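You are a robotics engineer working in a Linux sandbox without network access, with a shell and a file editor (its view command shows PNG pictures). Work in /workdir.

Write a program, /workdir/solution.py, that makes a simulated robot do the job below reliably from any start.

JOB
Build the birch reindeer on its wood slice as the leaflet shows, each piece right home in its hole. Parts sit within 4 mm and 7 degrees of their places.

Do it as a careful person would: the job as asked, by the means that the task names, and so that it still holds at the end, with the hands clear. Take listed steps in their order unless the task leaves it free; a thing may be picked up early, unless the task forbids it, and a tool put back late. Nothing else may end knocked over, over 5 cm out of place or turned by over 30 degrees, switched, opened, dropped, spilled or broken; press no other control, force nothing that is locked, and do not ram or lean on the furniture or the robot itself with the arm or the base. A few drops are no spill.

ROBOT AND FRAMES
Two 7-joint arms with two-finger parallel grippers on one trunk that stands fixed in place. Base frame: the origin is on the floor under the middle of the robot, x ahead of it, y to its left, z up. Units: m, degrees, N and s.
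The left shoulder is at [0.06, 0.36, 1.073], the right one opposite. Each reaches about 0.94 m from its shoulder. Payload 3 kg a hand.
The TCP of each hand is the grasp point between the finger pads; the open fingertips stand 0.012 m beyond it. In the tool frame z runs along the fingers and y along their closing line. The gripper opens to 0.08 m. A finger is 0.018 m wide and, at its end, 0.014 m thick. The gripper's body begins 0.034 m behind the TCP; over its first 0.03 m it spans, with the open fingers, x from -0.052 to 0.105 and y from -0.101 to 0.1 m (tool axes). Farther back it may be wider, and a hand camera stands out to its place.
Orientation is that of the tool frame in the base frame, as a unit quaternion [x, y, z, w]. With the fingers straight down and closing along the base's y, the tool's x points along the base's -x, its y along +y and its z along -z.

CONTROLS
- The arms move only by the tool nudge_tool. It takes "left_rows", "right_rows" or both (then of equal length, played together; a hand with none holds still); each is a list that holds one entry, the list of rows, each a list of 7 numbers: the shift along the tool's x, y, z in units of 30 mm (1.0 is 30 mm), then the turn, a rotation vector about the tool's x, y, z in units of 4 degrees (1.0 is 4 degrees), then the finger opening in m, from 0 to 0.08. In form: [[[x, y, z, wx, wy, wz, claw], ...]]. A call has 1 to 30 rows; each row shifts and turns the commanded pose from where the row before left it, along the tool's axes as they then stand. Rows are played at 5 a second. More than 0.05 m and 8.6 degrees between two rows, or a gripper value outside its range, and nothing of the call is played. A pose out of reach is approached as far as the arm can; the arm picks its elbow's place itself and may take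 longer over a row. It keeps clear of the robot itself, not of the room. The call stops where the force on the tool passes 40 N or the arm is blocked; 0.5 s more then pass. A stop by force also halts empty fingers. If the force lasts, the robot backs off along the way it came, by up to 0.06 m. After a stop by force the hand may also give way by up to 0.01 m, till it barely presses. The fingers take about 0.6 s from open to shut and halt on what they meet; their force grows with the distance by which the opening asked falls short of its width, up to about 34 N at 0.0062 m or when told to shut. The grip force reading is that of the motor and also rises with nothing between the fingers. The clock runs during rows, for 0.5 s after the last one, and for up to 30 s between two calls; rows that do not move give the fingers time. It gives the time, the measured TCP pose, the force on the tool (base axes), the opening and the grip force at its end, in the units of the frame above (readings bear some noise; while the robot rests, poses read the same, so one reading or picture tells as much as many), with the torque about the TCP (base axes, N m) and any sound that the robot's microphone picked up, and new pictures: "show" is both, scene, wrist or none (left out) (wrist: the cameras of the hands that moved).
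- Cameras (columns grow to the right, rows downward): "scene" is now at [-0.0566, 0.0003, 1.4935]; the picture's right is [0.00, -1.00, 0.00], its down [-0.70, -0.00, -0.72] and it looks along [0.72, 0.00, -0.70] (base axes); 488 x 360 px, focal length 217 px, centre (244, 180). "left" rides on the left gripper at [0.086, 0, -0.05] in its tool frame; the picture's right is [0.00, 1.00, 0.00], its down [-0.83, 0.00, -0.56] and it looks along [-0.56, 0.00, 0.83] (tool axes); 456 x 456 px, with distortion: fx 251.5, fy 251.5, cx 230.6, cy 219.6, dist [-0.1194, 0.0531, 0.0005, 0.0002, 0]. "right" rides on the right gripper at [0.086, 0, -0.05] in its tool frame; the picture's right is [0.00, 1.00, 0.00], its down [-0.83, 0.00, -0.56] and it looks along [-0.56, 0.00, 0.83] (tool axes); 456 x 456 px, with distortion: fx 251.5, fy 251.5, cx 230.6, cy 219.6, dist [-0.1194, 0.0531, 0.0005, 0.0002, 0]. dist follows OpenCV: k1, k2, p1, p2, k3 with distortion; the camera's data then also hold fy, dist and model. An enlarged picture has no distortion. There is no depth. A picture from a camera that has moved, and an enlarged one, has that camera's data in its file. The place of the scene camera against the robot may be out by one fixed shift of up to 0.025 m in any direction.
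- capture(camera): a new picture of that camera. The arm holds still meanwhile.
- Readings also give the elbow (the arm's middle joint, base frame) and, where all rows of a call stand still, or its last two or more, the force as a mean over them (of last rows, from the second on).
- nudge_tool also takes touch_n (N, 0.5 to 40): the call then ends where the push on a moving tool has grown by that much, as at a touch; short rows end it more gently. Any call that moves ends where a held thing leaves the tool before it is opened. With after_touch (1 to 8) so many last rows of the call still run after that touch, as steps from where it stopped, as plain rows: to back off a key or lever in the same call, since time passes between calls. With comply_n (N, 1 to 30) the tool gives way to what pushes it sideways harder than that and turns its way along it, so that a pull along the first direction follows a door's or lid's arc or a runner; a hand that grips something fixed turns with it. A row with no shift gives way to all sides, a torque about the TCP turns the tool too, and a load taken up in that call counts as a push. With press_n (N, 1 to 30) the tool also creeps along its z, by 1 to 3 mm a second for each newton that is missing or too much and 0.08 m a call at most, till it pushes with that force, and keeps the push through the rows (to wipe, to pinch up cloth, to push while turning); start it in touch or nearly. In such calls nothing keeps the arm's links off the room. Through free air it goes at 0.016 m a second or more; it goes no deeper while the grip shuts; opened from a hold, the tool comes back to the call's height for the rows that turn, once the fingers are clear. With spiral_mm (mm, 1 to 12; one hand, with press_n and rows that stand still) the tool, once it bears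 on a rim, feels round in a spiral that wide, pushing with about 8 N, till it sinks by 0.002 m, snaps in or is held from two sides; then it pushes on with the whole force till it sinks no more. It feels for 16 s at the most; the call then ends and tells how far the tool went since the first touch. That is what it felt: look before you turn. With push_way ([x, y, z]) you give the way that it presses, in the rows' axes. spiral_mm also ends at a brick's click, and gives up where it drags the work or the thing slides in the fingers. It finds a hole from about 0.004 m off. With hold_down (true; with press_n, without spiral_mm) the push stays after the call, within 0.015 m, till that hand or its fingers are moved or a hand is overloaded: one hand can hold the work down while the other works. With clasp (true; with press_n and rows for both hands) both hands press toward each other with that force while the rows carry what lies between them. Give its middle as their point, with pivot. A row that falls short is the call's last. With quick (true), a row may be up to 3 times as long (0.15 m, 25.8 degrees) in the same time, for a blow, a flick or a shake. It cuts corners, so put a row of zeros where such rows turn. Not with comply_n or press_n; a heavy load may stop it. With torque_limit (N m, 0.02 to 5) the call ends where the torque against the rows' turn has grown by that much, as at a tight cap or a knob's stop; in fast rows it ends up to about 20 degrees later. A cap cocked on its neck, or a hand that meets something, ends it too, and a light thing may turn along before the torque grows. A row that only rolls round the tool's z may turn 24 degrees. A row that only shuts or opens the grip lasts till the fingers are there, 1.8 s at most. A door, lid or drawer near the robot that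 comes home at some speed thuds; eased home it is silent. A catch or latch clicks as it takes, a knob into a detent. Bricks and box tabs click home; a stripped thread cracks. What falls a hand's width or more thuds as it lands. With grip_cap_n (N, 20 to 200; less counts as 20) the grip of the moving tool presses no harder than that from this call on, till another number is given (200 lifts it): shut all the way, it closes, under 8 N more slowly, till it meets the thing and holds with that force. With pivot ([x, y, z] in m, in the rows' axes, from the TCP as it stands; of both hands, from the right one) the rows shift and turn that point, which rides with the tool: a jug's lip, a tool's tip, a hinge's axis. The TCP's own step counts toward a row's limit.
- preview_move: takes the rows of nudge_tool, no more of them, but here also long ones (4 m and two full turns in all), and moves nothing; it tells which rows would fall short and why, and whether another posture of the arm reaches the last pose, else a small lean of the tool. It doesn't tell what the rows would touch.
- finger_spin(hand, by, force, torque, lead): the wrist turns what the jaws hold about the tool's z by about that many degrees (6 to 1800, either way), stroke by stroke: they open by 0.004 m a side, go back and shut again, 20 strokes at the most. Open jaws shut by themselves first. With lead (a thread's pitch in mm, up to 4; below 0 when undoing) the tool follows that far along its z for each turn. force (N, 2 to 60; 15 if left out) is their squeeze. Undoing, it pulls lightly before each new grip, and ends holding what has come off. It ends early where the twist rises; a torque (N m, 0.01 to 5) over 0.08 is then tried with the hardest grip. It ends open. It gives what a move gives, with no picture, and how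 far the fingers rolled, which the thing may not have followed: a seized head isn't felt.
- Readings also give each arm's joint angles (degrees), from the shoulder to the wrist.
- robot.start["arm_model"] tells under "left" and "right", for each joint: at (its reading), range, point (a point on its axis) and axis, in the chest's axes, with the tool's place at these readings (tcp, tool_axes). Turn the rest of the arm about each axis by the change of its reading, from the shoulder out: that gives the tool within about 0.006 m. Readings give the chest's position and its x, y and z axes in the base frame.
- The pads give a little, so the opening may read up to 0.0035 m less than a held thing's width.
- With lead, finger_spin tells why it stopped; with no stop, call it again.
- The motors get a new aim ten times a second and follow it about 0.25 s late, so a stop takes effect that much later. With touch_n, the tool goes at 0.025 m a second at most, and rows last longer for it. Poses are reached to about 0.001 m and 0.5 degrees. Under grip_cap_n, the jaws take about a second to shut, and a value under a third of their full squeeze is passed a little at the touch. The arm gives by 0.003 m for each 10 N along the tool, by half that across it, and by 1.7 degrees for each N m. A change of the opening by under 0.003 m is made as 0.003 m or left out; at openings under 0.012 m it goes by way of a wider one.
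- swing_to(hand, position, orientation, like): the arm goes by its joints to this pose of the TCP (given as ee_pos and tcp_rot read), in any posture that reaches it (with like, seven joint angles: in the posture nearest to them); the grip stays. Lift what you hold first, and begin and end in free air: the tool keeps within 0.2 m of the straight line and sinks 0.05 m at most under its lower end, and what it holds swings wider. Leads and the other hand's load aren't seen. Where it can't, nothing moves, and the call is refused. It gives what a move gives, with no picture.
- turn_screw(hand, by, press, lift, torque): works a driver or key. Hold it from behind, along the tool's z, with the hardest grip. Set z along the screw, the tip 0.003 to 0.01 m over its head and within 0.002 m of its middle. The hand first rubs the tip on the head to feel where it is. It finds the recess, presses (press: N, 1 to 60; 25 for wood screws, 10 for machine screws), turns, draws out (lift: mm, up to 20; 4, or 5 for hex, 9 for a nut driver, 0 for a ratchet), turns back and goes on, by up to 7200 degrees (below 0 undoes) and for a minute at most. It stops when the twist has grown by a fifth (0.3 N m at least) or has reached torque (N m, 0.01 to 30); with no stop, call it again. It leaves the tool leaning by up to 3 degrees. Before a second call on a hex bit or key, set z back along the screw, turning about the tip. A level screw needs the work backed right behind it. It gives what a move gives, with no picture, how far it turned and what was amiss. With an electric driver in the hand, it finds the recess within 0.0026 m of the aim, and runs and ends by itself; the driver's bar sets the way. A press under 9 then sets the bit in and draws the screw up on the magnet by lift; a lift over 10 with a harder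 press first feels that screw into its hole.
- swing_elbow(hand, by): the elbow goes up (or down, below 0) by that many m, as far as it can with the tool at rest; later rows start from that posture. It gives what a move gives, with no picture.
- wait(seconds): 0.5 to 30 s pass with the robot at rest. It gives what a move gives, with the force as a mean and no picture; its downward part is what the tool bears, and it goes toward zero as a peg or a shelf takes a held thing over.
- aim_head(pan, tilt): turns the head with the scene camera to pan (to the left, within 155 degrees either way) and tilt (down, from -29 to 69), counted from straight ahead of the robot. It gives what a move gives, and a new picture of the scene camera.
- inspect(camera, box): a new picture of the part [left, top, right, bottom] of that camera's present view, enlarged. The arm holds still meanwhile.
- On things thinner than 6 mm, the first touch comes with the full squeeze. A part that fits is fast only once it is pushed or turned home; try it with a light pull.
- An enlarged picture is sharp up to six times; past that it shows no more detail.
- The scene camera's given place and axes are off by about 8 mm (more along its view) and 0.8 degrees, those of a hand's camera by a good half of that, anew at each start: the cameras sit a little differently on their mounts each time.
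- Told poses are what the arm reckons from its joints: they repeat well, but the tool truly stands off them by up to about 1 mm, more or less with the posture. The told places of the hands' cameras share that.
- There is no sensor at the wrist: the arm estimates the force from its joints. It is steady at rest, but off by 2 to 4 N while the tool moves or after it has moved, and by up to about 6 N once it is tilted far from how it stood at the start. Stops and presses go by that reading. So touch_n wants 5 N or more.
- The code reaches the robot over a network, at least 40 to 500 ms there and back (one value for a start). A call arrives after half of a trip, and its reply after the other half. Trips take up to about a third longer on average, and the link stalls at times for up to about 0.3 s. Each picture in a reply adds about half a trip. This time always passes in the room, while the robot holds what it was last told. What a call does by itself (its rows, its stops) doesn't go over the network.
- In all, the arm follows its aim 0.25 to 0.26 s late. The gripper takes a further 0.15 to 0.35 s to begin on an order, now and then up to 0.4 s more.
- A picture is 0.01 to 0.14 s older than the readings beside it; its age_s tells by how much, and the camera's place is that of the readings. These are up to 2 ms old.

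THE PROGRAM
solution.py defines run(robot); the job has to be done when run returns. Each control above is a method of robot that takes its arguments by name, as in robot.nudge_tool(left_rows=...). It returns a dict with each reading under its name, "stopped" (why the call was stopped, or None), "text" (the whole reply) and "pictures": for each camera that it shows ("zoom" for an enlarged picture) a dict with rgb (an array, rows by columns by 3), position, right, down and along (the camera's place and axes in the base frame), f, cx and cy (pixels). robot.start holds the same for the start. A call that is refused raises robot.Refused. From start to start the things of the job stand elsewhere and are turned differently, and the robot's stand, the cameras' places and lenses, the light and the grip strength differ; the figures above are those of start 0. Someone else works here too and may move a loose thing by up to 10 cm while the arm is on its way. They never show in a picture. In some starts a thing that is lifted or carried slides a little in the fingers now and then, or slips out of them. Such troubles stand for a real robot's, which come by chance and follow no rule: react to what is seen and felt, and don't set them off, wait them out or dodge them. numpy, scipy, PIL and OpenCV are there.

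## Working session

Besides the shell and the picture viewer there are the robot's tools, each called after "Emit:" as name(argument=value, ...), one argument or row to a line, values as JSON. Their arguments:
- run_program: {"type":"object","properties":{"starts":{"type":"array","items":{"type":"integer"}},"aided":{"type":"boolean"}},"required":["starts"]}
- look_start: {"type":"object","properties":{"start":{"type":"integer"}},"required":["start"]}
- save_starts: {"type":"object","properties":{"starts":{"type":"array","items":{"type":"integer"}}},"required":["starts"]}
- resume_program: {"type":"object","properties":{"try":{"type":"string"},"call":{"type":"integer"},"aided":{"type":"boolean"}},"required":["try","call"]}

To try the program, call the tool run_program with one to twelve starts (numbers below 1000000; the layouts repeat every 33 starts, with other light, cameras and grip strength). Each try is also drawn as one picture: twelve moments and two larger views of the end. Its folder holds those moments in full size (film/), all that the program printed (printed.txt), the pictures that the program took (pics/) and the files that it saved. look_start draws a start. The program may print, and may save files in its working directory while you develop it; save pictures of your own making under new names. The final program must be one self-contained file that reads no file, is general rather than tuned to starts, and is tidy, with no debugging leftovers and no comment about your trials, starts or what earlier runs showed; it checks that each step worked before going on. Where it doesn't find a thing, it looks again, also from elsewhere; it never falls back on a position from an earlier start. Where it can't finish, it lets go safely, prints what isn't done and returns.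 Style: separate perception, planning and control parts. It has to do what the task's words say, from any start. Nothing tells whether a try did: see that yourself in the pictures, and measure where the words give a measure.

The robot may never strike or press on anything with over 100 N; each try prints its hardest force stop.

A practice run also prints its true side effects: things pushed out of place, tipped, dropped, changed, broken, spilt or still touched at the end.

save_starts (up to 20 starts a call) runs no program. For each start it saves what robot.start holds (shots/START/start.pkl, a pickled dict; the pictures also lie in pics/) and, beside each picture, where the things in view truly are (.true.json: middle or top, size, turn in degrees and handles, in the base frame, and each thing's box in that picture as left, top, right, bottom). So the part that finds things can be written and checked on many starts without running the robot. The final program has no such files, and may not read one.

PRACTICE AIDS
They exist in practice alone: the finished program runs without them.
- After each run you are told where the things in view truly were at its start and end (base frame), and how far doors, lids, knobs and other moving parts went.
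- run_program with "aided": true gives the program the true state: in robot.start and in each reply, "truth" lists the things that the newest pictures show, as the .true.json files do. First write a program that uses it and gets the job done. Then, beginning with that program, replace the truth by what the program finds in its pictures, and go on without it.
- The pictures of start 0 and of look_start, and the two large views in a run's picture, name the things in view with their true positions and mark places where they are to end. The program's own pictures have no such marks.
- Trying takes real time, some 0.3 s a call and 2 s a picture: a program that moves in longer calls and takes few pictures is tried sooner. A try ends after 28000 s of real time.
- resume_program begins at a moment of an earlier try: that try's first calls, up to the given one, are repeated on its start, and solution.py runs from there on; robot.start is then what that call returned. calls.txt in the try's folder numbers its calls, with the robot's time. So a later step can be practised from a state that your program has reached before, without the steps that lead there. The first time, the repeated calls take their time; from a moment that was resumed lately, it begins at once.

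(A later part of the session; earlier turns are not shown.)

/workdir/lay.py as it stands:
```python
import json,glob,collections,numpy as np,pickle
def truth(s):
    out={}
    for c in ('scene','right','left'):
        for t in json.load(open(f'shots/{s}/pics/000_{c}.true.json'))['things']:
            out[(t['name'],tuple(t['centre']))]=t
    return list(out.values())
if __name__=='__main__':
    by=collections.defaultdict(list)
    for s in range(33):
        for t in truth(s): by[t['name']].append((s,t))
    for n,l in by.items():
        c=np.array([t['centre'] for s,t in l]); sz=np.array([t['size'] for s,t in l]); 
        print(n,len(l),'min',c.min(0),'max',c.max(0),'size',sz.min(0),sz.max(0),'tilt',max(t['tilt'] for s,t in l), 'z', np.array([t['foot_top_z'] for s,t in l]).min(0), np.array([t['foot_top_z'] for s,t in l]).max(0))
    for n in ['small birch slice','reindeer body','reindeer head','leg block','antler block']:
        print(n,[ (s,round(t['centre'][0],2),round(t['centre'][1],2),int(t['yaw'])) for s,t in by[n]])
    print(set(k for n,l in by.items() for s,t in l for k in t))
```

```bash
cd /workdir && cat src/20_models.py
```

```text
# ======================================================================================
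# Models of the kit and of the gripper (sizes in mm)
#
# A part's z points out of the hole that it sits in, and a log's x the way the reindeer faces.
# An edge is an array of samples: a point, the tangent there, and the way to its dark side, if any.
# ======================================================================================

PALE, BARK, RED, DARK, NOT_TABLE = range(5)
DOWN = frame(np.diag([-1.0, 1.0, -1.0]))
SPINS = [turn(Z, a) for a in range(0, 360, 15)]
FULLY_OPEN = 0.08
FINGER_CORNERS = np.array([(9, 9.6), (6.6, 12.4)]) * MM        # x and z of the fingertip's outline
SKIM, CLOSE_SKIM = 2.3 * MM, 1.0 * MM                         # how far over the table it takes a low thing, and a flat one
PUSH_GAP = 5 * MM                                             # how far behind a thing the fingers come down to push it
SLICE_HEIGHT = 24 * MM
LEG_HOLES = [(42, 11), (42, -11), (-42, 11), (-42, -11)]


def at_mm(x=0.0, y=0.0, z=0.0):
    return shift(x * MM, y * MM, z * MM)


def circle(centre, radius, axis=Z, count=36, dark=False):
    u = unit(np.cross(axis, Y if abs(axis[1]) < 0.9 else X))
    t = np.linspace(0, 2 * np.pi, count, endpoint=False)[:, None]
    out = np.cos(t) * u + np.sin(t) * np.cross(axis, u)
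    return np.stack([(np.array(centre) + radius * out) * MM, np.cross(axis, out), -out * dark], 1)


def segment(a, b, count, dark=(0, 0, 0)):
    a, b = np.array(a, float), np.array(b, float)
    points = a + (np.arange(count)[:, None] + 0.7) / (count + 0.4) * (b - a)
    return np.stack([points * MM, np.tile(unit(b - a), (count, 1)), np.tile(dark, (count, 1))], 1)


def slot(x, y, length, width):
    middle = np.array([x, y, 0])
    corners = [middle + (i * width / 2, j * length / 2, 0) for i, j in ((1, 1), (-1, 1), (-1, -1), (1, -1))]
    return np.concatenate([segment(a, b, 5, unit(middle - (a + b) / 2))
                           for a, b in zip(corners, corners[1:] + corners[:1])])


def draped(edge, radius):
    """An edge drawn in plan, laid onto the top of a log of this radius."""
    y = edge[:, 0, 1]
    z = np.sqrt((radius * MM) ** 2 - y ** 2)
    edge[:, 0, 2] = z
    edge[:, 1:, 2] = -edge[:, 1:, 1] * (y / z)[:, None]
    return edge


def placed_edge(pose, edge):
    edge = edge @ pose[:3, :3].T
    edge[:, 0] += pose[:3, 3]
    return edge


def log_edges(radius, length, flat):
    half = np.sqrt(radius ** 2 - flat ** 2)
    edges = []
    for s in (1, -1):
        end = circle((s * length / 2, 0, 0), radius, X, 48)
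        edges += [end[end[:, 0, 2] > -flat * MM],
                  segment((s * length / 2, -half, -flat), (s * length / 2, half, -flat), 12),
                  segment((-length / 2, s * half, -flat), (length / 2, s * half, -flat), 16)]
    return edges


def box_edges(solid, spacing=2.0):
    corners = np.array(list(itertools.product(*zip(solid.low, solid.high))))
    return [segment(apply(solid.pose, a) / MM, apply(solid.pose, b) / MM, int(np.linalg.norm(b - a) / MM / spacing) + 1)
            for a, b in itertools.combinations(corners, 2) if np.count_nonzero(a != b) == 1]


def silhouette(solid, eye):
    """The edge along which the eye's rays graze a round solid."""
    across, r = solid.local(eye) / MM * solid.round_axes, solid.radius / MM
    distance = max(np.linalg.norm(across), r * 1.01)
    centre, breadth = unit(across) * r * r / distance, r * np.sqrt(1 - (r / distance) ** 2)
    if solid.round_axes.all():
        return placed_edge(solid.pose, circle(centre, breadth, unit(across), 48))
    axis = 1 - solid.round_axes
    side = breadth * np.cross(axis, unit(across))
    a, b = axis * solid.low / MM + centre, axis * solid.high / MM + centre
    count = int(np.clip(np.linalg.norm(b - a) / 1.2, 12, 36))
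    edge = np.concatenate([segment(a + s * side, b + s * side, count) for s in (1, -1)])
    return placed_edge(solid.pose, edge[(edge[:, 0] >= solid.low - 1e-6).all(1)])


@dataclass(eq=False)
class Grip:
    """Where the tool stands in a part's frame, how wide the part is there, and how much it is disliked."""
    pose: np.ndarray
    width: float
    cost: float = 0.0
    rough: bool = False     # the part may turn as the fingers shut, and then be thinner

    @property
    def opening(self):
        """How far the fingers open to come and to go."""
        return min(self.width + (8 if self.rough else 12) * MM, FULLY_OPEN)

    def way_up(self, tool):
        """The way in which a part is taken off the table: out of a tight spot it is drawn along the fingers."""
        return -tool[:3, 2] if self.rough else Z


def grips_at(points, width, tilts, ways=(0,), heading=0):
    """Grips at points (x, z, cost) that close along y and are tilted about that line."""
    return [Grip(turn(Z, heading) @ at_mm(x, 0, z) @ turn(Y, sign * tilt) @ turn(Z, way) @ DOWN, width * MM, cost + 0.012 * tilt)
            for x, z, cost in points for tilt in tilts for sign in ((1, -1) if tilt % 180 else (1,)) for way in ways]


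def skimming(height, lean, skim):
    """The tool over a point that is so high above the table, leaning towards x, its fingertips no lower than the skim."""
    sine, cosine = abs(np.sin(np.radians(lean))), np.cos(np.radians(lean))
    back = ((FINGER_CORNERS @ (sine, cosine)).max() + skim - height) / cosine
    return turn(Y, lean) @ shift(z=max(0.0, back)) @ DOWN


def grips_lying(rest, z, width, leans, skim=SKIM):
    """Grips at a point on the axis of a part that has fallen into a rest along x."""
    point = apply(rest, z * MM * Z)
    return [Grip(inverse(rest) @ shift(*point) @ skimming(point[2], lean, skim) @ turn(Z, way), width * MM, 2.5)
            for lean in leans for way in (0, 180)]


@dataclass(eq=False)
class Kind:
    """All that is known beforehand about one kind of thing."""
    name: str
    colour: int
    solids: list
    rests: list                                       # poses on a table at z = 0, the usual one first
    edges: list = field(default_factory=list)
    rounded: list = field(default_factory=list)       # solids whose silhouette shows
    spots: list = field(default_factory=list)         # dark marks
    spins: bool = False                               # it is the same all round its z
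    twins: list = field(default_factory=list)         # other turns that leave it the same
    grips: list = field(default_factory=list)
    entry: float = 0.0                                # how far it travels from its hole's mouth to home
    hole_x: float = 0.0                               # where along x it is plugged together
    count: int = 1
    propped: int = 0                                  # in so many of the first rests it is in a block, or balanced

    def __post_init__(self):
        self.firm_rests = self.rests[self.propped:]
        self.points = np.concatenate([s.surface(4 * MM) for s in self.solids])
        self.tip = np.array([self.hole_x, 0, self.points[:, 2].min()])
        self.size = np.linalg.norm(self.points, axis=1).max()
        self.symmetries = np.array([twin @ spin for twin in [np.eye(4)] + self.twins
                                    for spin in (SPINS if self.spins else SPINS[:1])])

    def distance(self, points):
        return np.min([s.distance(points) for s in self.solids], 0)

    def apart(self, a, b):
        """How far the shape at one pose lies from the shape at another, at the most."""
        marks = np.array([self.points[:, 2].min() * Z, self.points[:, 2].max() * Z]) if self.spins else self.points[::7]
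        return np.linalg.norm(apply(a, marks) - apply(b, marks), axis=1).max()

    def tidied(self, pose):
        """The same placing with its y level, for a kind that is the same all round."""
        return pose @ turn(Z, heading(pose[2, :2])) if self.spins and abs(pose[2, 2]) < 0.99 else pose

    def aligned(self, pose, other):
        """The same placing, turned as much like another as this kind's symmetry allows."""
        if not self.spins:
            return pose
        axis = pose[:3, 2] * (-1 if self.twins and pose[:3, 2] @ other[:3, 2] < 0 else 1)
        return frame((swing(other[:3, 2], axis) @ other)[:3, :3], pose[:3, 3])

    def at_rest(self, pose, ground):
        """The rest on level ground that is next to a pose; None if there is none near it."""
        rests = sorted(self.rests, key=lambda rest: abs(pose[2, 3] - ground - rest[2, 3]))
        for rest, twin in itertools.product(rests, self.symmetries[::len(SPINS) // 2 if self.spins else 1]):
            change = pose @ twin @ inverse(rest)
            if angle_between(change[:3, 2], Z) < 12 and abs(pose[2, 3] - ground - rest[2, 3]) < 5 * MM:
                return shift(*pose[:2, 3], ground) @ turn(Z, heading(change[:3, 0])) @ rest
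        return None

    def outline(self, pose, eye):
        """The edges that can be seen from the eye, in the part's own frame."""
        eye = apply(inverse(pose), eye)
        edge = np.concatenate(self.edges + [silhouette(s, eye) for s in self.rounded])
        return edge[(self.distance(edge[:, 0]) > -0.25 * MM) & ~hidden(eye, edge[:, 0], self.solids)]


def peg_kind(name, radius, length, rests, entry, count):
    half = length / 2
    shank, lying = rod(radius, 2 - half, half - 2), at_mm(z=radius) @ turn(Y, 90)
    return Kind(name, PALE, [shank, rod(radius - 2, -half, half)], [*rests, at_mm(z=half), lying],
                [circle((0, 0, s * z), r, count=24) for s in (1, -1) for z, r in ((half, radius - 2), (half - 2, radius))],
                [shank], spins=True, twins=[turn(Y, 180)], entry=entry * MM, count=count, propped=2 * len(rests),
                grips=grips_at([(0, half - 21, 0), (0, half - 11, 0.7), (0, half - 5, 1.2)], 2 * radius, range(0, 91, 15))
                + grips_lying(lying, half - 13, 2 * radius, (0, 15, 30, 45))
                + [grip for z in np.arange(0, half - 18, 7) for grip in grips_lying(lying, z, 2 * radius, (-20, 0, 20))])


def lever_limit(trunk):
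    """How far from its middle a log can be held, in mm: any farther and it droops in the fingers, or they miss it."""
    return min(trunk.high[0] / MM - 12, 42)


def log_kind(name, radius, length, flat, features, spots, entry, hole_x=0, knobs=()):
    trunk, half = log(radius, length, flat), length / 2
    farthest = lever_limit(trunk)
    places = [(f * farthest, 5, 1.5 * f * f) for f in np.linspace(-1, 1, 7)]
    grips = grips_at(places, 2 * radius, (0, 10, 20, 30, 45, 60), (0, 180))
    grips += [Grip(turn(X, roll) @ grip.pose, grip.width, grip.cost + 1.5) for roll in (12, -12)
              for grip in grips_at([(x, 8, cost) for x, _, cost in places], 2 * radius, (0, 15, 35), (0, 180))]
    grips += grips_at([(s * farthest, 0, 2) for s in (1, -1)], 2 * radius, (90, 120, 150, 180), (0, 180))
    if length * MM < FULLY_OPEN:
        grips += grips_at([(0, 6, 1.2)], length, (0, 15, 30, 45, 90, 135, 180), (0, 180), heading=90)
    return Kind(name, PALE, [trunk, *knobs],
                [at_mm(z=flat), at_mm(z=radius) @ turn(X, 180), at_mm(z=half) @ turn(Y, 90), at_mm(z=half) @ turn(Y, -90)],
                log_edges(radius, length, flat) + features, [trunk, *knobs], spots,
                grips=grips, entry=entry * MM, hole_x=hole_x * MM)


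def pin_kind(name, colour, radius, length):
    head, shank = ball(radius), rod(2.5, 2 - length, 0)
    lying = at_mm(z=radius) @ turn(Y, np.degrees(np.arccos((radius - 2.4) / (length - 2))))
    return Kind(name, colour, [head, shank, rod(1.3, -length, 0)], [at_mm(z=length), at_mm(z=radius) @ turn(Y, 180), lying],
                [circle((0, 0, -length), 1.25, count=12), circle((0, 0, 2 - length), 2.5, count=12)], [head, shank],
                spins=True, entry=(length - radius) * MM, propped=2,
                grips=grips_at([(0, 6, 0)], 2 * radius, range(0, 91, 10))
                + grips_lying(lying, 3, 2 * radius, (-40, -20, 0, 15, 30, 45)))


def antler_kind():
    def bar(a, b, width):
        along = np.array([b[0] - a[0], 0, b[1] - a[1]])
        return box((-width / 2, -2, 0), (width / 2, 2, np.linalg.norm(along))).at(at_mm(a[0], 0, a[1]) @ swing(Z, along))

    solids = [box((-4, -2, -14), (4, 2, 0)), box((-2.7, -0.9, -16), (2.7, 0.9, -13)), bar((0, 0), (22.2, 54.6), 6.9),
              bar((7.5, 16.3), (33.3, 23.8), 5.5), bar((14.5, 34.2), (37.7, 41.9), 5.5), bar((8.3, 24), (1.8, 49.1), 5.5)]
    grips = grips_at([(10, 28, 0), (13, 37, 0.3), (19, 47, 0.8), (3, 42, 1.0), (29, 39, 1.2), (25, 21, 1.2)],
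                     4, (0, 15, 30, 45, 60, 90), (0, 180))
    grips += grips_at([(0, -7, 0.5)], 4, (90, 120, 150, 180), (0, 180))
    lying = [at_mm(z=2) @ turn(Y, 90) @ turn(Z, side) for side in (90, -90)]
    grips += [grip for rest in lying for grip in grips_lying(rest, -8, 8, (-25, 0), CLOSE_SKIM)]
    return Kind("antler", DARK, solids, [at_mm(z=20.5), *lying], [edge for s in solids for edge in box_edges(s)],
                grips=grips, entry=14.5 * MM, count=2, propped=1)


SLICE = Kind("slice", NOT_TABLE, [rod(78, -SLICE_HEIGHT / MM, 0)], [shift(z=SLICE_HEIGHT)],
             [circle((0, 0, 0), 78, count=60)] + [circle((x, y, 0), 6.2, count=24, dark=True) for x, y in LEG_HOLES],
             spots=[(x, y, 0) for x, y in LEG_HOLES])
LEG = peg_kind("leg", 6, 85, rests=[at_mm(z=48.5)], entry=14, count=4)
NECK = peg_kind("neck", 8, 60, rests=[], entry=18, count=1)
BODY = log_kind("body", 26, 135, 17,
                [draped(circle((44, 0, 0), 8.15, dark=True), 26), draped(circle((-54, 0, 0), 2.65, count=20, dark=True), 26)]
                + [circle((x, y, -17), 6.2, count=12, dark=True) for x, y in LEG_HOLES],
                [(44, 0, 26), (-54, 0, 26)], entry=12)
HEAD = log_kind("head", 20, 72, 14,
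                [draped(slot(-14, y, 8.4, 4.4), 20) for y in (7.5, -7.5)]
                + [circle((36, 0, 0), 2.65, X, 20, dark=True), circle((-14, 0, -14), 8.15, dark=True)],
                [(-14, 6, 19), (-14, -6, 19), (12, 14, 15), (12, -14, 15), (-14, 0, -14)], entry=14, hole_x=-14,
                knobs=[ball(3).at(at_mm(12, y, 13.4)) for y in (13.4, -13.4)])
COLLAR = Kind("collar", RED, [rod(14.8, -6.8, 6.8)], [at_mm(z=7), at_mm(z=15) @ turn(Y, 90)],
              [circle((0, 0, z), r) for z in (6.8, -6.8) for r in (14.75, 9.2)], [rod(14.9, -6.5, 6.5)],
              spins=True, twins=[turn(Y, 180)], entry=42 * MM,
              grips=grips_at([(0, 10.5, 0)], 30, (0, 15, 30, 45)) + grips_at([(0, 0, 1)], 30, (45, 90)))
TAIL = pin_kind("tail", PALE, 11, 29.5)
NOSE = pin_kind("nose", RED, 10, 26.5)
ANTLER = antler_kind()
LEG_BLOCK = Kind("leg block", NOT_TABLE, [box((-75, -47.5, -20), (75, 47.5, 0))], [at_mm(z=20)])
ANTLER_BLOCK = Kind("antler block", NOT_TABLE, [box((-25, -88, -20), (25, 88, 0))], [at_mm(z=20)])
BLOCKS = {LEG: LEG_BLOCK, ANTLER: ANTLER_BLOCK}
PEGS, LOGS, PINS = (LEG, NECK), (BODY, HEAD), (TAIL, NOSE)
KINDS = [SLICE, LEG_BLOCK, ANTLER_BLOCK, BODY, HEAD, LEG, NECK, TAIL, COLLAR, NOSE, ANTLER]


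@dataclass(eq=False)
class Thing:
    kind: Kind
    pose: np.ndarray

    @property
    def position(self):
        return self.pose[:3, 3]

    @property
    def solids(self):
        return [s.at(self.pose) for s in self.kind.solids]

    @property
    def points(self):
        return apply(self.pose, self.kind.points)

    @property
    def tip(self):
        return apply(self.pose, self.kind.tip)

    @property
    def mouth(self):
        """For a part in its seat: where its tip was as it began to enter."""
        return self.tip + self.kind.entry * self.pose[:3, 2]

    @property
    def on_its_ball(self):
        return self.kind in PINS and bool(self.pose[2, 2] < -0.9)

    def at(self, pose):
        return Thing(self.kind, pose @ self.pose)


def centred(load, grip):
    """A part in the tool frame, after the fingers have drawn it to their middle and turned a peg along their pads."""
    pinched, axis = apply(load.pose, grip.pose[:3, 3] * ((0, 0, 1) if load.kind.spins else 1)), load.pose[:3, 2]
    turning = swing(axis, axis * (1, 0, 1)) if load.kind in PEGS else np.eye(4)
    return load.at(shift(*pinched * (1, 0, 1)) @ turning @ shift(*-pinched))


def joined(things):
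    """Things that are plugged together as one thing, in the first one's frame."""
    parts = [t.at(inverse(things[0].pose)) for t in things]
    edges = []
    for part in parts:
        edge = placed_edge(part.pose, np.concatenate(part.kind.edges))
        room = np.min([s.distance(edge[:, 0]) for p in parts if p is not part for s in p.solids] + [np.ones(len(edge))], 0)
        edges.append(edge[room > 0.6 * MM])
    return Thing(Kind(things[0].kind.name, PALE, [s for p in parts for s in p.solids], [], edges,
                      [s.at(p.pose) for p in parts for s in p.kind.rounded]), things[0].pose)


@dataclass(eq=False)
class Seat:
    """Where a part belongs in its parent's frame, and which of the built parts show where that is."""
    kind: Kind
    parent: Kind
    pose: np.ndarray
    guides: tuple
    snug: bool = False      # a small plug, with little more than a millimetre of lead-in
    sag: np.ndarray = field(default_factory=lambda: np.eye(4))      # how it settles in the joints' play


SEATS = [*[Seat(LEG, SLICE, at_mm(x, y, 28.5), (SLICE, LEG)) for x, y in LEG_HOLES],
         Seat(BODY, SLICE, at_mm(z=76), (SLICE, LEG)),
         Seat(NECK, BODY, at_mm(44, 0, 38), (BODY,)),
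         Seat(TAIL, BODY, at_mm(-54, 0, 37.5), (BODY, NECK), True),
         Seat(COLLAR, BODY, at_mm(44, 0, 33), (BODY, NECK)),
         Seat(HEAD, BODY, at_mm(58, 0, 68), (BODY, NECK), sag=at_mm(5, 0, -2) @ turn(Y, 10)),
         *[Seat(ANTLER, HEAD, at_mm(-14, 7.5 * side, 20) @ turn(Z, 90 * side), (HEAD,), True) for side in (1, -1)],
         Seat(NOSE, HEAD, at_mm(46) @ turn(Y, 90), (HEAD,), True)]


PALM = [box((-20, -101, -60), (20, 101, -34)), box((-31, -101, -115), (31, 101, -58)),
        box((-52, -35, -90), (-28, 35, -45)), rod(48, -200, -100), box((-40, -40, -165), (88, 40, -115))]
CAMERA_HOUSING = [box((73, -14, -85), (108, 14, -49)), box((20, -14, -100), (90, 14, -62))]
CAMERA_MOUNT = frame(np.array([[0, -0.8271, -0.5621], [1, 0, 0], [0, -0.5621, 0.8271]]), (0.086, 0, -0.05))


def finger_solids(opening):
    """The fingers in the tool frame; the pad's far corners are cut off."""
    w = opening / MM / 2
    finger = [*[box((-x, w, -10), (x, w + 14, z)) for x, z in FINGER_CORNERS / MM],
              box((-10.5, w + 4, -36), (10.5, w + 27, -20)), box((-10, w + 3, -20), (10, w + 20, -9))]
    return finger + [s.at(turn(Z, 180)) for s in finger]


@functools.cache
def gripper_hulls(opening):
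    return [Hull(finger_solids(opening), 5 * MM), Hull(PALM, 12 * MM), Hull(CAMERA_HOUSING, 12 * MM)]


def room_around(hulls, points, enough):
    return min(hull.clearance(points, enough) for hull in hulls)


def fits(kind, grip):
    """Whether the gripper can come to a grip and shut on it without touching the part elsewhere."""
    points = apply(inverse(grip.pose), kind.points)
    coming = np.concatenate([points + back * MM * Z for back in (0, 15, 30, 45)])
    return (room_around(gripper_hulls(grip.width + 4 * MM), points, 5 * MM) > 1.5 * MM
            and room_around(gripper_hulls(grip.opening), coming, 5 * MM) > 3 * MM)


@functools.cache
def usable_grips(kind):
    return [grip for grip in kind.grips if fits(kind, grip)]


def grips_for(part):
    """The grips on a loose part. A log that has rolled off its flat can also be taken across as it lies."""
    kind = part.kind
    if kind not in LOGS or abs(part.pose[2, 0]) > 0.3 or part.pose[2, 2] > 0.9:
        return usable_grips(kind)
    roll, farthest = turn(X, heading(part.pose[2, [2, 1]])), lever_limit(kind.solids[0])
    _, y, z = apply(roll, kind.solids[0].surface(2 * MM)).T
    between = y[np.abs(z - 3 * MM) < 13 * MM]
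    middle = inverse(roll) @ shift(y=between.min() + np.ptp(between) / 2)
    places = [(x, 3, 1) for x in np.linspace(-farthest, farthest, 7)]
    across = [replace(grip, pose=middle @ grip.pose, rough=True)
              for grip in grips_at(places, round(np.ptp(between) / MM), (0, 15, 30, 45), (0, 180))]
    return usable_grips(kind) + [grip for grip in across if fits(kind, grip)]


def rough_grips(part):
    """Grips from above at all headings, that do no more than get hold of a part as it lies."""
    kind, points, grips = part.kind, part.points, []
    middle = part.tip - 3 * MM * Z if part.on_its_ball else part.position if kind.spins else points.mean(0)
    skim = CLOSE_SKIM if kind is ANTLER else SKIM
    places = ([(along, 0) for along in (0, 12, -12, 24, -24)] if kind in PEGS and abs(part.pose[2, 2]) < 0.3
              else [(0, 0), (0, 4), (0, -4)] + [(-9, 0)] * part.on_its_ball)
    for (along, aside), towards, lean in itertools.product(places, np.arange(0, 360, 7.5), (-48, -35, -18, 0, 18, 35, 48)):
        point = middle + along * MM * part.pose[:3, 2]
        tool = shift(*point) @ turn(Z, towards) @ at_mm(aside) @ skimming(point[2] - points[:, 2].min(), lean, skim)
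        x, y, z = apply(inverse(tool), points).T
        between = y[(np.abs(x) < 13 * MM) & (z < 13 * MM)]
        width = round(np.ptp(between), 3)
        pose = inverse(part.pose) @ tool @ shift(y=between.min() + width / 2)
        if width < (35 if along else 70) * MM and not (aside and abs(lean) > 40):
            grips.append(Grip(pose, width, width / (25 * MM) + abs(lean) / 40 + abs(aside) / 4 + (along == -9), rough=True))
    return [grip for grip in grips if fits(kind, grip)]


def pushing_grips(part, way):
    """Ways to set nearly shut fingers just behind a part, so as to push it in a level direction."""
    rear, grips = part.position + ((part.points - part.position) @ way).min() * way, []
    for aside, back, spin in itertools.product((0, 20, -20, 35, -35), (0, 25), range(0, 360, 90)):
        tool = (shift(*rear) @ turn(Z, heading(way)) @ at_mm(-(26 if spin % 180 else 10.5), 0, 12) @ shift(-PUSH_GAP)
                @ turn(X, aside) @ turn(Y, -back) @ turn(Z, spin) @ DOWN)
        grips.append(Grip(inverse(part.pose) @ tool, 4 * MM, rough=True))
    return [grip for grip in grips if fits(part.kind, grip)]


@functools.cache
def passing_cost(a, b):
    """How tight it is for two hands to hold a part at once by these grips."""
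    if angle_between(a.pose[:3, 2], b.pose[:3, 2]) < 85 or np.linalg.norm((a.pose - b.pose)[:3, 3]) < 22 * MM:
        return np.inf
    other = np.concatenate([hull.points for hull in gripper_hulls(b.opening)])
    room = room_around(gripper_hulls(a.opening), apply(inverse(a.pose) @ b.pose, other), 20 * MM)
    return 2 * (1 - room / (20 * MM)) ** 2 if room > 5 * MM else np.inf


def passing_costs(grips):
    table = np.full((len(grips), len(grips)), np.inf)
    for (i, a), (j, b) in itertools.combinations(enumerate(grips), 2):
        table[i, j] = table[j, i] = passing_cost(a, b)
    return table
```

```bash
cd /workdir && ls dev && cat dev/mockall.sh && wc -l dev/*.py && sed -n 1,80p dev/tight.py
```

```text
ba0.py
col.py
cover.py
drop.py
e1.py
e10.py
e2.py
e3.py
e4.py
e5.py
e6.py
e7.py
e8.py
e9.py
ed.py
kin_dev.py
lib0.py
lineup.py
load.py
meas.py
meas_antler.py
meas_tab.py
mock.py
mockall.sh
mounts.pkl
near.py
picmap.py
reach.py
rec.py
rec2.py
refit.py
shapes_dev.py
spot.py
state.py
surveys.py
sv
t1.py
t2.py
t3.py
tedge.py
thand.py
tight.py
tplan.py
track.py
tsurvey.py
tsv.py
vmeas.py
vsurvey.py
vworld.py
why.py
#!/bin/bash
cd /workdir; export OMP_NUM_THREADS=1; cp solution.py /tmp/mocksol.py; : > /tmp/all.txt
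printf '%s\n' "$@" | xargs -P 2 -I{} sh -c 'python dev/mock.py {} >> /tmp/all.txt 2>&1'
grep -v -E "few samples|every piece|no route .* visit" /tmp/all.txt | cut -c1-110 | awk '/^==/{printf "%s%s ", $2, $4; next} !s[$2$3$4$5$6$7$8$9]++{print "\n" $0}'
    52 dev/ba0.py
    39 dev/col.py
    31 dev/cover.py
    14 dev/drop.py
    25 dev/e1.py
    11 dev/e10.py
    29 dev/e2.py
    39 dev/e3.py
    33 dev/e4.py
    70 dev/e5.py
    57 dev/e6.py
    48 dev/e7.py
    60 dev/e8.py
    24 dev/e9.py
     7 dev/ed.py
    39 dev/kin_dev.py
    83 dev/lib0.py
    29 dev/lineup.py
    13 dev/load.py
    72 dev/meas.py
    30 dev/meas_antler.py
    19 dev/meas_tab.py
    78 dev/mock.py
    26 dev/near.py
    10 dev/picmap.py
    37 dev/reach.py
    21 dev/rec.py
   104 dev/rec2.py
    21 dev/refit.py
   125 dev/shapes_dev.py
    17 dev/spot.py
    18 dev/state.py
    38 dev/surveys.py
    12 dev/t1.py
    15 dev/t2.py
    15 dev/t3.py
    33 dev/tedge.py
    18 dev/thand.py
    46 dev/tight.py
    41 dev/tplan.py
    12 dev/track.py
    53 dev/tsurvey.py
    22 dev/tsv.py
    16 dev/vmeas.py
     9 dev/vsurvey.py
    18 dev/vworld.py
    20 dev/why.py
  1649 total
"""tight.py n seat:rest...: can a part that has rolled against something be brought to its place?"""
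import sys,time,glob,pickle; sys.path.insert(0,'/workdir/dev'); sys.path.insert(0,'/workdir')
import state, solution as S
from solution import *
from builtins import print
RUNS=['041_start%d'%n for n in (198,199,200,201,202,203,205,206,207)]+['040_start%d'%n for n in (151,154,155,157,162,163)]
def case(si,rest,k):
    seat=SEATS[si]; run=RUNS[(k+si)%len(RUNS)]; rng=np.random.default_rng(1000*si+k)
    St=pickle.load(open(f'/workdir/runs/{run}/states.pkl','rb'))
    i=next(i for i,s in enumerate(St) if s['why'].startswith('add') and len(s['built'])==si)
    b=state.builder(run,i); w=b.world; part=next(t for t in w.loose if t.kind is seat.kind)
    others=[t for t in w.loose if t.kind is seat.kind and t is not part]
    w.loose.remove(part); things=w.things(); tree=cKDTree(w.clutter)
    def room(t):
        P=t.points[::3]; d=[(o.kind.distance(apply(inverse(o.pose),P)).min(),o.kind.name) for o in things]+[(tree.query(P)[0].min()-2*MM,'clutter')]
        return min(d)
    while True:
        f=rng.uniform(); xy=(f*part.position+(1-f)*w.slice.position)[:2]+rng.normal(size=2)*0.04
        r=seat.kind.rests[rest] if rest<10 else shift(z=seat.kind.solids[0].radius)@turn(X,rng.uniform(60,300))
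        t=Thing(seat.kind,shift(*xy,w.table)@turn(Z,rng.uniform(0,360))@r)
        if room(t)[0]<5*MM or not w.within(t.points,0.02).all(): continue
        way=apply(turn(Z,rng.uniform(0,360)),X)
        if seat.kind in PEGS and abs(t.pose[2,2])<.5: way=unit(np.cross(t.pose[:3,2],Z))*rng.choice([1,-1])
        for _ in range(150):
            t.pose=moved(t.pose,way*MM)
            if room(t)[0]<1.2*MM: break
        else: continue
        if seat.kind in PEGS+LOGS and k%2:     # swings round till it lies along the obstacle
            for _ in range(200):
                c=[Thing(t.kind,shift(*t.position+way*MM*0.7)@turn(Z,a)@shift(*-t.position)@t.pose) for a in (0,2,-2)]
                c=max(c,key=lambda x:room(x)[0])
                if room(c)[0]<0.3*MM: break
                t=c
        if w.within(t.points,0.03).all() and room(t)[0]<2*MM: break
    t.pose=t.kind.tidied(t.pose); w.loose.append(t)
    if others: w.clutter=np.concatenate([w.clutter]+[o.points for o in others]); w.loose=[o for o in w.loose if o not in others]
    return b,seat,t,room(t)[1]
def tag(tr): return f"{tr.cost:.0f}{'P'*len(tr.passes)}{'S'*(tr.stopover is not None)}{'U'*(tr.push is not None)}" if np.isfinite(tr.cost) else 'NONE'
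if __name__=='__main__':
    for spec in sys.argv[2:]:
        si,rest=map(int,spec.split(':')); out=[]; t0=time.time()
        for k in range(int(sys.argv[1])):
            b,seat,t,what=case(si,rest,k); p,tr=plan_fetch(b.world,seat)
            out.append(tag(tr)+('' if p is t else '@'+p.kind.name) if np.isfinite(tr.cost) else f'NONE[{k}:{what} x{t.position[0]:.2f}]')
            print(spec,k,out[-1],f'{time.time()-t0:.0f}s',file=sys.stderr,flush=True)
        print(seat.kind.name,spec,f'{time.time()-t0:.0f}s',' '.join(out),flush=True)
```

```bash
cd /workdir && cat src/30_perception.py
```

```text
# ======================================================================================
# Perception
# ======================================================================================

@dataclass(eq=False)
class View:
    """An undistorted picture from a hand's camera, and how that hand stood."""
    image: np.ndarray
    focal: float
    centre: np.ndarray
    tool: np.ndarray
    mount: np.ndarray
    hand_solids: list       # what there is of the robot's hands and their loads

    @property
    def camera(self):
        return self.tool @ self.mount

    @property
    def eye(self):
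        return self.camera[:3, 3]

    def shifted(self, offset):
        return replace(self, tool=moved(self.tool, offset))

    def project(self, points):
        """Pixels and depths of points."""
        p = apply(inverse(self.camera), points)
        depth = np.maximum(p[..., 2], 1e-3)
        return p[..., :2] / depth[..., None] * self.focal + self.centre, depth

    def inside(self, pixels, margin=0):
        return ((pixels >= margin) & (pixels < np.array(self.image.shape[1::-1]) - 1 - margin)).all(-1)

    def framing(self, point, radius):
        """The focal length and centre of an enlargement that shows so much around a point."""
        pixel, depth = self.project(point)
        zoom = np.clip(len(self.image) * depth / (2 * radius * self.focal), 1, 6)
        return self.focal * zoom, (self.centre - pixel) * zoom + len(self.image) / 2

    def covered(self, solids, margin):
        """The pixels that show these solids, or lie within a margin of them."""
        mask = np.zeros(self.image.shape[:2], np.uint8)
        for solid in solids:
            pixels, depth = self.project(solid.surface(10 * MM))
            if (depth > 0.01).any():
                cv2.fillConvexPoly(mask, cv2.convexHull(pixels[depth > 0.01].astype(np.int32)), 1)
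        return cv2.dilate(mask, np.ones((2 * margin + 1,) * 2, np.uint8)) > 0


# ---------- the whole table, by colour ----------

def redness(colours):
    return ramp(np.log(colours + 4) @ np.float32([0.5, -1, 0.5]), 0.15, 0.35)


def colour_shares(image):
    """How far each pixel is of each colour class, judged against the table, which is the bluest thing."""
    image = cv2.GaussianBlur(image, (0, 0), 0.7)
    logs = np.log(image + 4)
    warmth = logs[..., 0] - logs[..., 2]
    warmth = warmth - np.median(warmth[warmth < np.percentile(warmth, 5) + 0.2])
    light = logs.mean(-1)
    dip = cv2.morphologyEx(light, cv2.MORPH_BLACKHAT, cv2.getStructuringElement(cv2.MORPH_ELLIPSE, (27, 27)))
    overexposed = ramp(image[..., 0], 235, 253)
    solid, red = ramp(warmth + 0.2 * overexposed, 0.16, 0.32), redness(image)
    pale, bark = (solid * (1 - red) * (1 - ramp(warmth, *limits)) for limits in ((0.76, 0.9), (0.59, 0.69)))
    dark = ramp(dip + 0.15 * ramp(warmth, 0.4, 0.7), 0.2, 0.5) * ramp(warmth, 0.1, 0.25) * (1 - red)
    return np.stack([pale, bark, red * solid, dark, solid])


class Template:
    """Points at which a thing in a given rest shows its colour, lacks it, and has dark marks."""

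    def __init__(self, kind, rest, colour):
        self.kind, self.rest, self.colour = kind, rest, colour
        low, high = apply(rest, kind.points).min(0), apply(rest, kind.points).max(0)
        floor = 22 * MM if kind in BLOCKS and rest is kind.rests[0] else 0.5 * MM
        box_low = np.maximum(low - 5 * MM, (-1, -1, floor))
        local = apply(inverse(rest), np.random.default_rng(0).uniform(box_low, high + 5 * MM, (40000, 3)))
        depth = kind.distance(local)
        core = kind.solids[0].distance(local) if kind in PINS else depth
        inside, outside = (core < -0.8 * MM) & (core > -4 * MM), (depth > 2 * MM) & (depth < 5 * MM)
        eyes = [apply(inverse(rest) @ turn(Z, a), (400, 0, 900)) for a in range(0, 360, 45)]
        outside &= sum(~hidden(eye, local - unit(eye), kind.solids) for eye in eyes) >= 3
        if kind is COLLAR:
            radial = np.hypot(local[:, 0], local[:, 1])
            inside, outside = inside & (radial > 10 * MM), outside | ((radial < 4 * MM) & (depth < 0))
        self.inside, self.outside = spread(local[inside], 90), spread(local[outside], 90)
        spots = np.array(kind.spots).reshape(-1, 3) * MM
        self.spots = spots[apply(rest, spots)[:, 2] > high[2] - 8 * MM]
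        self.anchor = apply(rest, np.array((11, 0, 27)) * MM if kind is ANTLER else np.zeros(3))
        self.round = kind.spins and abs(rest[2, 2]) > 0.99
        self.half_width = 2.5 * MM if kind is ANTLER else (high - low)[:2].min() / 2
        self.reach = 2 * MM + 0.05 * (high - low)[:2]


class Survey:
    """What a set of wide views shows of the table. Things are sought only at points that pass a given test."""

    def __init__(self, views, table, worth_a_look):
        self.views, self.table, self.worth_a_look = views, table, worth_a_look
        self.shares = [colour_shares(v.image) for v in views]
        self.blind = [v.covered(v.hand_solids, 12) for v in views]
        self.random = np.random.default_rng(0)
        self.bases = []         # the slice and the blocks, once they are found

    def without(self, things, margin):
        """The same views, but for the pixels that show these things or lie within a margin of them."""
        rest, solids = copy.copy(self), [s for t in things for s in t.solids]
        rest.blind = [mask | view.covered(solids, margin) for view, mask in zip(self.views, self.blind)]
        return rest

    def sample(self, points, colour):
        """Over the views that show each point: the mean and the least share of a colour, and the least
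        share of anything but table. All are nan where no view shows the point."""
        total, count = np.zeros((2,) + points.shape[:-1], np.float32)
        least, solid = np.ones((2,) + points.shape[:-1], np.float32)
        for view, shares, mask in zip(self.views, self.shares, self.blind):
            pixels, _ = view.project(points)
            seen = view.inside(pixels)
            u, v = (pixels[seen] + 0.5).astype(int).T
            seen[seen] = shown = ~mask[v, u]
            u, v = u[shown], v[shown]
            total[seen] += shares[colour][v, u]
            count[seen] += 1
            least[seen] = np.minimum(least[seen], shares[colour][v, u])
            solid[seen] = np.minimum(solid[seen], shares[NOT_TABLE][v, u])
        return np.where(count > 0, [total / np.maximum(count, 1), least, solid], np.nan)

    def grid(self, spacing, height):
        (x0, x1), (y0, y1) = WORKSPACE
        return np.stack(np.meshgrid(np.arange(x0, x1, spacing), np.arange(y0, y1, spacing), self.table + height,
                                    indexing="ij"), -1)[:, :, 0]

    def level(self, points):
        """How far above the table the ground is under these points."""
        feet = points * (1, 1, 0) + (self.table + 10 * MM) * Z
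        return np.max([np.zeros(len(points))] + [(t.solids[0].distance(feet) < 0) * t.kind.rests[0][2, 3] for t in self.bases], 0)

    def score(self, template, poses):
        """How well a thing at each of these poses agrees with the views, from 0 to a little over 1."""
        def at(points):
            return points @ poses[:, :3, :3].transpose(0, 2, 1) + poses[:, None, :3, 3]

        mean, _, solid = self.sample(at(template.inside), template.colour)
        inside = np.nan_to_num(mean * (0.4 + 0.6 * solid), nan=0.3).mean(1)
        outside = np.nan_to_num(self.sample(at(template.outside), template.colour)[1], nan=0.5).mean(1)
        score = inside * (1 - outside)
        if len(template.spots):
            score *= 0.8 + 0.3 * np.nan_to_num(self.sample(at(template.spots), DARK)[0]).mean(1)
        return score

    def seeds(self, template, level):
        """Poses worth a try: the middles of patches of the right colour and breadth, at all headings."""
        spacing = 2 * MM if template.half_width < 16 * MM else 4 * MM
        grid = self.grid(spacing, level + template.anchor[2])
        mean, _, solid = self.sample(grid, template.colour)
        patch = (mean > (0.35 if level else 0.55)) & (solid > 0.3)
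        if template.kind is not ANTLER:
            holes, count = ndimage.label(~patch)
            small = ndimage.sum_labels(~patch, holes, np.arange(count + 1)) * spacing ** 2 < 900 * MM ** 2
            patch |= small[holes]
        breadth = ndimage.distance_transform_edt(patch) * spacing
        ridge = breadth >= ndimage.maximum_filter(breadth, 3) - 0.3 * spacing
        places = grid[ridge & (breadth > 0.5 * template.half_width) & (breadth < 1.4 * template.half_width + 10 * MM)]
        places = places[self.worth_a_look(places) & ((self.level(places) > 0) == (level > 0))]
        headings = [0] if template.round else range(0, 360, 12) if template.kind.grips else range(0, 180, 6)
        poses = np.array([turn(Z, a) @ moved(template.rest, -template.anchor) for a in headings])
        poses = np.repeat(poses[None], len(places), 0)
        poses[..., :3, 3] += places[:, None]
        return poses.reshape(-1, 4, 4)

    def polish(self, template, pose, free):
        """Climbs to the best score near a pose. A free thing may also lean, at a price, with its lowest point on the ground."""
        reach = np.array([*template.reach, 0, 0.15 * free, 0.15 * free, 0.12 * (not template.round)])
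        points, axes = template.kind.points, pose[:3, :3] @ template.rest[:3, :3].T
        for scale in (1, 1, 1, 0.7, 0.5, 0.3, 0.2) * (1 + free):
            steps = self.random.normal(size=(40, 6)) * reach * scale
            steps[0] = 0
            steps[1::2, 3:5] = 0
            steps[2::4, 5] *= 0.2
            poses = nudged(pose, steps, axes)
            if free:
                middles = poses[:, :3, :3] @ points.mean(0) + poses[:, :3, 3]
                poses[:, 2, 3] = self.table + self.level(middles) - (poses[:, 2, :3] @ points.T).min(1)
            scores = self.score(template, poses) - 0.15 * np.linalg.norm(poses[:, 2, :3] - template.rest[2, :3], axis=1)
            pose = poses[scores.argmax()]
        return scores.max(), pose

    def candidates(self, template, level=0.0, free=False):
        poses = self.seeds(template, level)
        found = []
        if len(poses):
            scores = self.score(template, poses)
            while len(found) < 6 * template.kind.count + 8 and scores.max() > 0.2:
                best = poses[scores.argmax()]
                found.append((*self.polish(template, best, free), template))
                close = np.linalg.norm(poses[:, :3, 3] - best[:3, 3], axis=1) < 14 * MM
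                scores[close & (poses[:, :3, 0] @ best[:3, 0] > 0.5)] = 0
        return found

    def find(self, wanted, known=(), refuted=()):
        """Looks for so many things of each kind, in their usual rests first; they may not overlap known ones. What is
        like a refuted one counts for less, and so does what would stand in a block that is not there."""
        things = []

        def missing(kind):
            return wanted[kind] - sum(t.kind is kind for t in things)

        def discounted(score, pose, template):
            thing = Thing(template.kind, pose)
            doubts = sum(t.kind is thing.kind and t.kind.apart(t.pose, pose) < 12 * MM for t in refuted)
            if thing.kind in BLOCKS and template.rest is thing.kind.rests[0]:
                doubts += 2 * (not any(t.kind is BLOCKS[thing.kind] and t.solids[0].distance(thing.tip) < 0 for t in things))
            likely = 0.4 + 0.6 * self.worth_a_look(apply(pose, template.inside)).mean()
            return score * likely * 0.7 ** doubts, pose, template

        def accept(found, least):
            for score, pose, template in sorted(itertools.starmap(discounted, found), key=lambda f: -f[0]):
                core = apply(pose, template.inside)
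                overlap = max([np.mean(t.kind.distance(apply(inverse(t.pose), core)) < 0) for t in [*known, *things]] + [0])
                if score > least and missing(template.kind) and overlap < 0.2:
                    things.append(Thing(template.kind, template.kind.tidied(pose)))

        usual = [c for kind in wanted if missing(kind) for c in self.candidates(template_of(kind, 0))]
        for least in (0.8, 0.62, 0.62):
            accept(usual, least)
        unexplained = self.without([t for t in [*known, *things] if t.kind.grips], 1)
        unexplained.bases = [t for t in [*known, *things] if not t.kind.grips]
        fallen = [(score - 0.05, pose, template) for kind in wanted if missing(kind) and kind.grips
                  for rest in range(kind in BLOCKS, len(kind.rests)) for level in (0, 22 * MM)
                  for score, pose, template in unexplained.candidates(template_of(kind, rest, level), level, True)]
        accept(usual + fallen, 0.25)
        return things

    def clutter(self, things):
        """Points over all else that stands on the table, as high as the views leave room for it.
        What stands at the back are the leaflets, and they lean away."""
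        rest, grid = self.without(things, 5), self.grid(6 * MM, 0)
        standing = ndimage.binary_opening(rest.sample(grid + 6 * MM * Z, NOT_TABLE)[1] > 0.4, np.ones((2, 2)))
        depth = np.cumsum(standing & (grid[..., 0] > 0.74), 0) * 6 * MM
        leaning = ndimage.binary_propagation(standing & (grid[..., 0] > 0.85), mask=standing & (grid[..., 0] > 0.8))
        ceiling = np.where(leaning, 20 * MM + depth / np.tan(np.radians(LEAFLET_LEAN)), TALLEST)
        points = [np.zeros((0, 3))]
        for height in np.arange(0.01, TALLEST, 0.01):
            rim = standing & ~ndimage.binary_erosion(standing)
            under = standing.copy()
            standing &= height < ceiling
            standing[standing] = ~(rest.sample(grid[standing] + height * Z, NOT_TABLE)[1] < 0.4)
            points.append(grid[rim | (under & ~standing)] + height * Z)
        return np.concatenate(points + [grid[standing][::3] + TALLEST * Z])


@functools.cache
def template_of(kind, rest, level=0.0):
    """On the slice only its bark tells a pale thing. An antler that lies on the table is no darker than the table."""
    colour = BARK if level and kind.colour == PALE else NOT_TABLE if kind is ANTLER and rest and not level else kind.colour
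    return Template(kind, kind.rests[rest], colour)
```

```bash
cd /workdir && cat dev/mock.py dev/state.py; cat build.sh
```

```text
"""Offline run of the whole program: ideal arms, perception replaced by the truth."""
import sys,time,pickle; sys.path.insert(0,'.'); sys.path.insert(0,'dev')
import numpy as np
import solution as S
from solution import *
from lay import truth
NAMES={'small birch slice':SLICE,'thin birch leg':LEG,'reindeer body':BODY,'thick birch neck':NECK,'red collar ring':COLLAR,'reindeer head':HEAD,'brown antler':ANTLER,'red nose':NOSE,'white pompom tail':TAIL,'antler block':ANTLER_BLOCK,'leg block':LEG_BLOCK}
def true_things(tr):
    out=[]
    for t in tr:
        k=NAMES.get(t['name'])
        if k is None: continue
        P=shift(*t['centre'][:2],0.74)@turn(Z,t['yaw']+(0 if k is ANTLER else 180))@k.rests[0]
        if k is ANTLER: P=P@at_mm(-16.8)
        if not any(o.kind is k and np.linalg.norm(o.position-P[:3,3])<0.01 for o in out): out.append(Thing(k,P))
    return out
class Mock:
    class Refused(Exception): pass
    def __init__(s,n):
        s.start=pickle.load(open(f'shots/{n}/start.pkl','rb')); s.state={k:v for k,v in s.start.items() if k not in('pictures','truth')}; s.state.update(text='',stopped=None,t=0)
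        s.things=true_things(truth(n)); chest=frame(np.array(s.start['chest axes']).T,s.start['chest position'])
        s.arm={h:Arm(s.start['arm_model'][h],chest) for h in('left','right')}; s.held={}
    def tool(s,h): return frame(Rotation.from_quat(s.state[h+'_tcp_rot']).as_matrix(),s.state[h+'_ee_pos'])
    def nudge_tool(s,**kw):
        h='left' if 'left_rows' in kw else 'right'; T=s.tool(h); q=np.radians(s.state[h+'_joint angles']); s.state['text']=''
        for r in kw[h+'_rows'][0]:
            st=np.r_[np.array(r[:3])*0.03,np.radians(np.array(r[3:6])*4)]
            if np.linalg.norm(st[:3])>0.05 or np.degrees(np.linalg.norm(st[3:]))>8.6: raise s.Refused('row too long')
            T=twisted(T,st); s.state['t']+=0.2
        (q2,),(c,)=s.arm[h].solve([T],q)
        if not np.isfinite(c): (q2,),(c,)=s.arm[h].solve([T])
        if not np.isfinite(c): S.log('   !! mock: no IK at end of call',T[:3,3])
        s.state['t']+=0.7; s.state[h+'_joint angles']=np.degrees(q2); s.state[h+'_ee_pos']=T[:3,3]; s.state[h+'_tcp_rot']=Rotation.from_matrix(T[:3,:3]).as_quat()
        w=r[6]
        if w>0: s.held.pop(h,None); s.state[h+'_width']=w
        elif h not in s.held:
            t=min([t for t in s.things if t.kind.grips],key=lambda t:t.kind.distance(apply(inverse(t.pose),T[:3,3][None]+0.006*T[:3,2]))[0])
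            g=min(usable_grips(t.kind),key=lambda g:min(gap(t.pose@y@g.pose,T)[0]*1e3+gap(t.pose@y@g.pose,T)[1] for y in t.kind.symmetries))
            s.held[h]=(t,inverse(T)@t.pose); s.state[h+'_width']=g.width-0.0015
        if h in s.held: s.held[h][0].pose=T@s.held[h][1]
        return dict(s.state)
    def swing_to(s,hand,position,orientation,like):
        s.state.update({hand+'_ee_pos':position,hand+'_tcp_rot':orientation,hand+'_joint angles':like,'text':''}); s.state['t']+=2
        if hand in s.held: s.held[hand][0].pose=s.tool(hand)@s.held[hand][1]
        return dict(s.state)
    def inspect(s,camera,box):
        p=s.start['pictures'][camera]; z=456/(box[2]-box[0])
        return {**s.state,'pictures':{'zoom':dict(rgb=np.zeros((456,456,3),'u1'),f=p['f']*z,cx=(p['cx']-box[0])*z,cy=(p['cy']-box[1])*z)}}
def setup(M):
    def measure(finders,kind,guess,leeway):
        n=sum(len(f.visible_edge(kind,guess)) for f in finders)
        if n<25: S.log('   ?? few samples',kind.name,n)
        return Sighting(guess,0.9,n)
    S.measure=measure; S.fit=lambda f,k,p,g,l:measure(f,k,p,l)
    S.Survey.__init__=lambda s,v,t,w:None
    S.fit_together=lambda own,errors,subjects:([t.pose for t,_,_ in subjects],errors)
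    S.pin_pose=lambda f,k,g,*a:g
    S.Survey.find=lambda s,wanted,known=(),refuted=():[Thing(t.kind,t.pose.copy()) for t in M.things if wanted.get(t.kind) and not any(k.kind is t.kind and np.linalg.norm(k.position-t.position)<0.005 for k in known)]
    far=max(t.points[:,0].max() for t in M.things); x=max(0.865,far+0.015)
    S.Survey.clutter=lambda s,th:np.array([(x+0.52*max(0,z-0.02),y,0.74+z) for y in np.arange(-0.25,0.3,0.006) for z in np.arange(0.01,0.27,0.01)])
    S.calibrate=lambda v,s:(CAMERA_MOUNT,s[0].pose,0)
FAILS=[]
_travel=Builder.travel
def travel(b,hand,goal,floor=0.11):
    try: plan_route(b.world,hand,goal,floor)
    except NoRoute as e:
        S.snapshot(b,'fail'); FAILS.append((S.STATES[-1],hand.name,goal,floor,sys._getframe(1).f_code.co_name)); S.log('   ?? no route',hand.name,sys._getframe(1).f_code.co_name,len(FAILS)-1)
    _travel(b,hand,goal,floor)
Builder.travel=travel
def failed(n,k):
    M=Mock(n); S.REC=S.Rec(M); b=Builder(M); s,h,goal,floor,why=pickle.load(open(f'/tmp/mockfail{n}.pkl','rb'))[k]; S.restore(b,s); return b,getattr(b.world,h),goal,floor,why
if __name__=='__main__':
    for n in map(int,sys.argv[1:]):
        M=Mock(n); setup(M); S.LOG.clear(); S.REC=S.Rec(M); t0=time.time(); S._print=lambda *a:None
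        try: S._run(S.REC)
        except Exception: S.print(traceback.format_exc()[-1200:])
        open(f'/tmp/mock{n}.txt','w').write('\n'.join(S.LOG)); pickle.dump(FAILS,open(f'/tmp/mockfail{n}.pkl','wb')); FAILS.clear(); S.STATES.clear(); S.KEEP.clear(); S.MEAS.clear()
        sys.stdout.write(f'== {n}: sim {S.REC.t:.0f}s cpu {time.time()-t0:.0f}s calls {len(S.REC.calls)} pics {S.REC.pics}\n'+''.join(l+'\n' for l in S.LOG if ('>>' in l and 'is in.' not in l) or '!!' in l or '??' in l)); sys.stdout.flush()
"""state.py run S: builds solution.py so that it resumes from that snapshot; builder(run,S) restores it offline."""
import sys,glob,pickle,base64,zlib,os; sys.path.insert(0,'.'); sys.path.insert(0,'dev')
import numpy as np
def state(run,k):
    d=glob.glob(f'runs/{run}*')[0]; st=pickle.load(open(d+'/calls.pkl','rb'))[0][2]
    for o in sorted(glob.glob('runs/*_'+d.split('_')[-1]+'/states.pkl')):
        if 'left' not in st['pictures'] or 'right' not in st['pictures']: st=pickle.load(open(o.replace('states','calls'),'rb'))[0][2]
    st={**st,'pictures':{c:dict(f=p['f'],cx=p['cx'],cy=p['cy'],rgb=range(456)) for c,p in st['pictures'].items()}} if st['pictures'] else st
    return st,pickle.load(open(d+'/states.pkl','rb'))[k]
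def builder(run,k):
    import solution as S
    st,s=state(run,k)
    class R: start=st; Refused=Exception
    S.RESUME=None; S.REC=S.Rec.__new__(S.Rec); S.REC.t=0; S.REC.calls=[]; b=S.Builder(R); S.restore(b,s); return b
if __name__=='__main__':
    st,s=state(sys.argv[1],int(sys.argv[2])); os.system('./build.sh dev')
    open('solution.py','a').write(f"import base64,zlib\nRESUME = pickle.loads(zlib.decompress(base64.b64decode({base64.b64encode(zlib.compress(pickle.dumps((st,s))))!r})))\n"+''.join(open(f).read() for f in sys.argv[3:]))
    print('resume at call',s['call'],s['why'])
#!/bin/bash
cd /workdir; cat src/*.py > prog.py; cp prog.py solution.py
if [ "$1" = dev ]; then cat dev/rec2.py >> solution.py; fi
python -c "import ast;ast.parse(open('/workdir/solution.py').read())"
```

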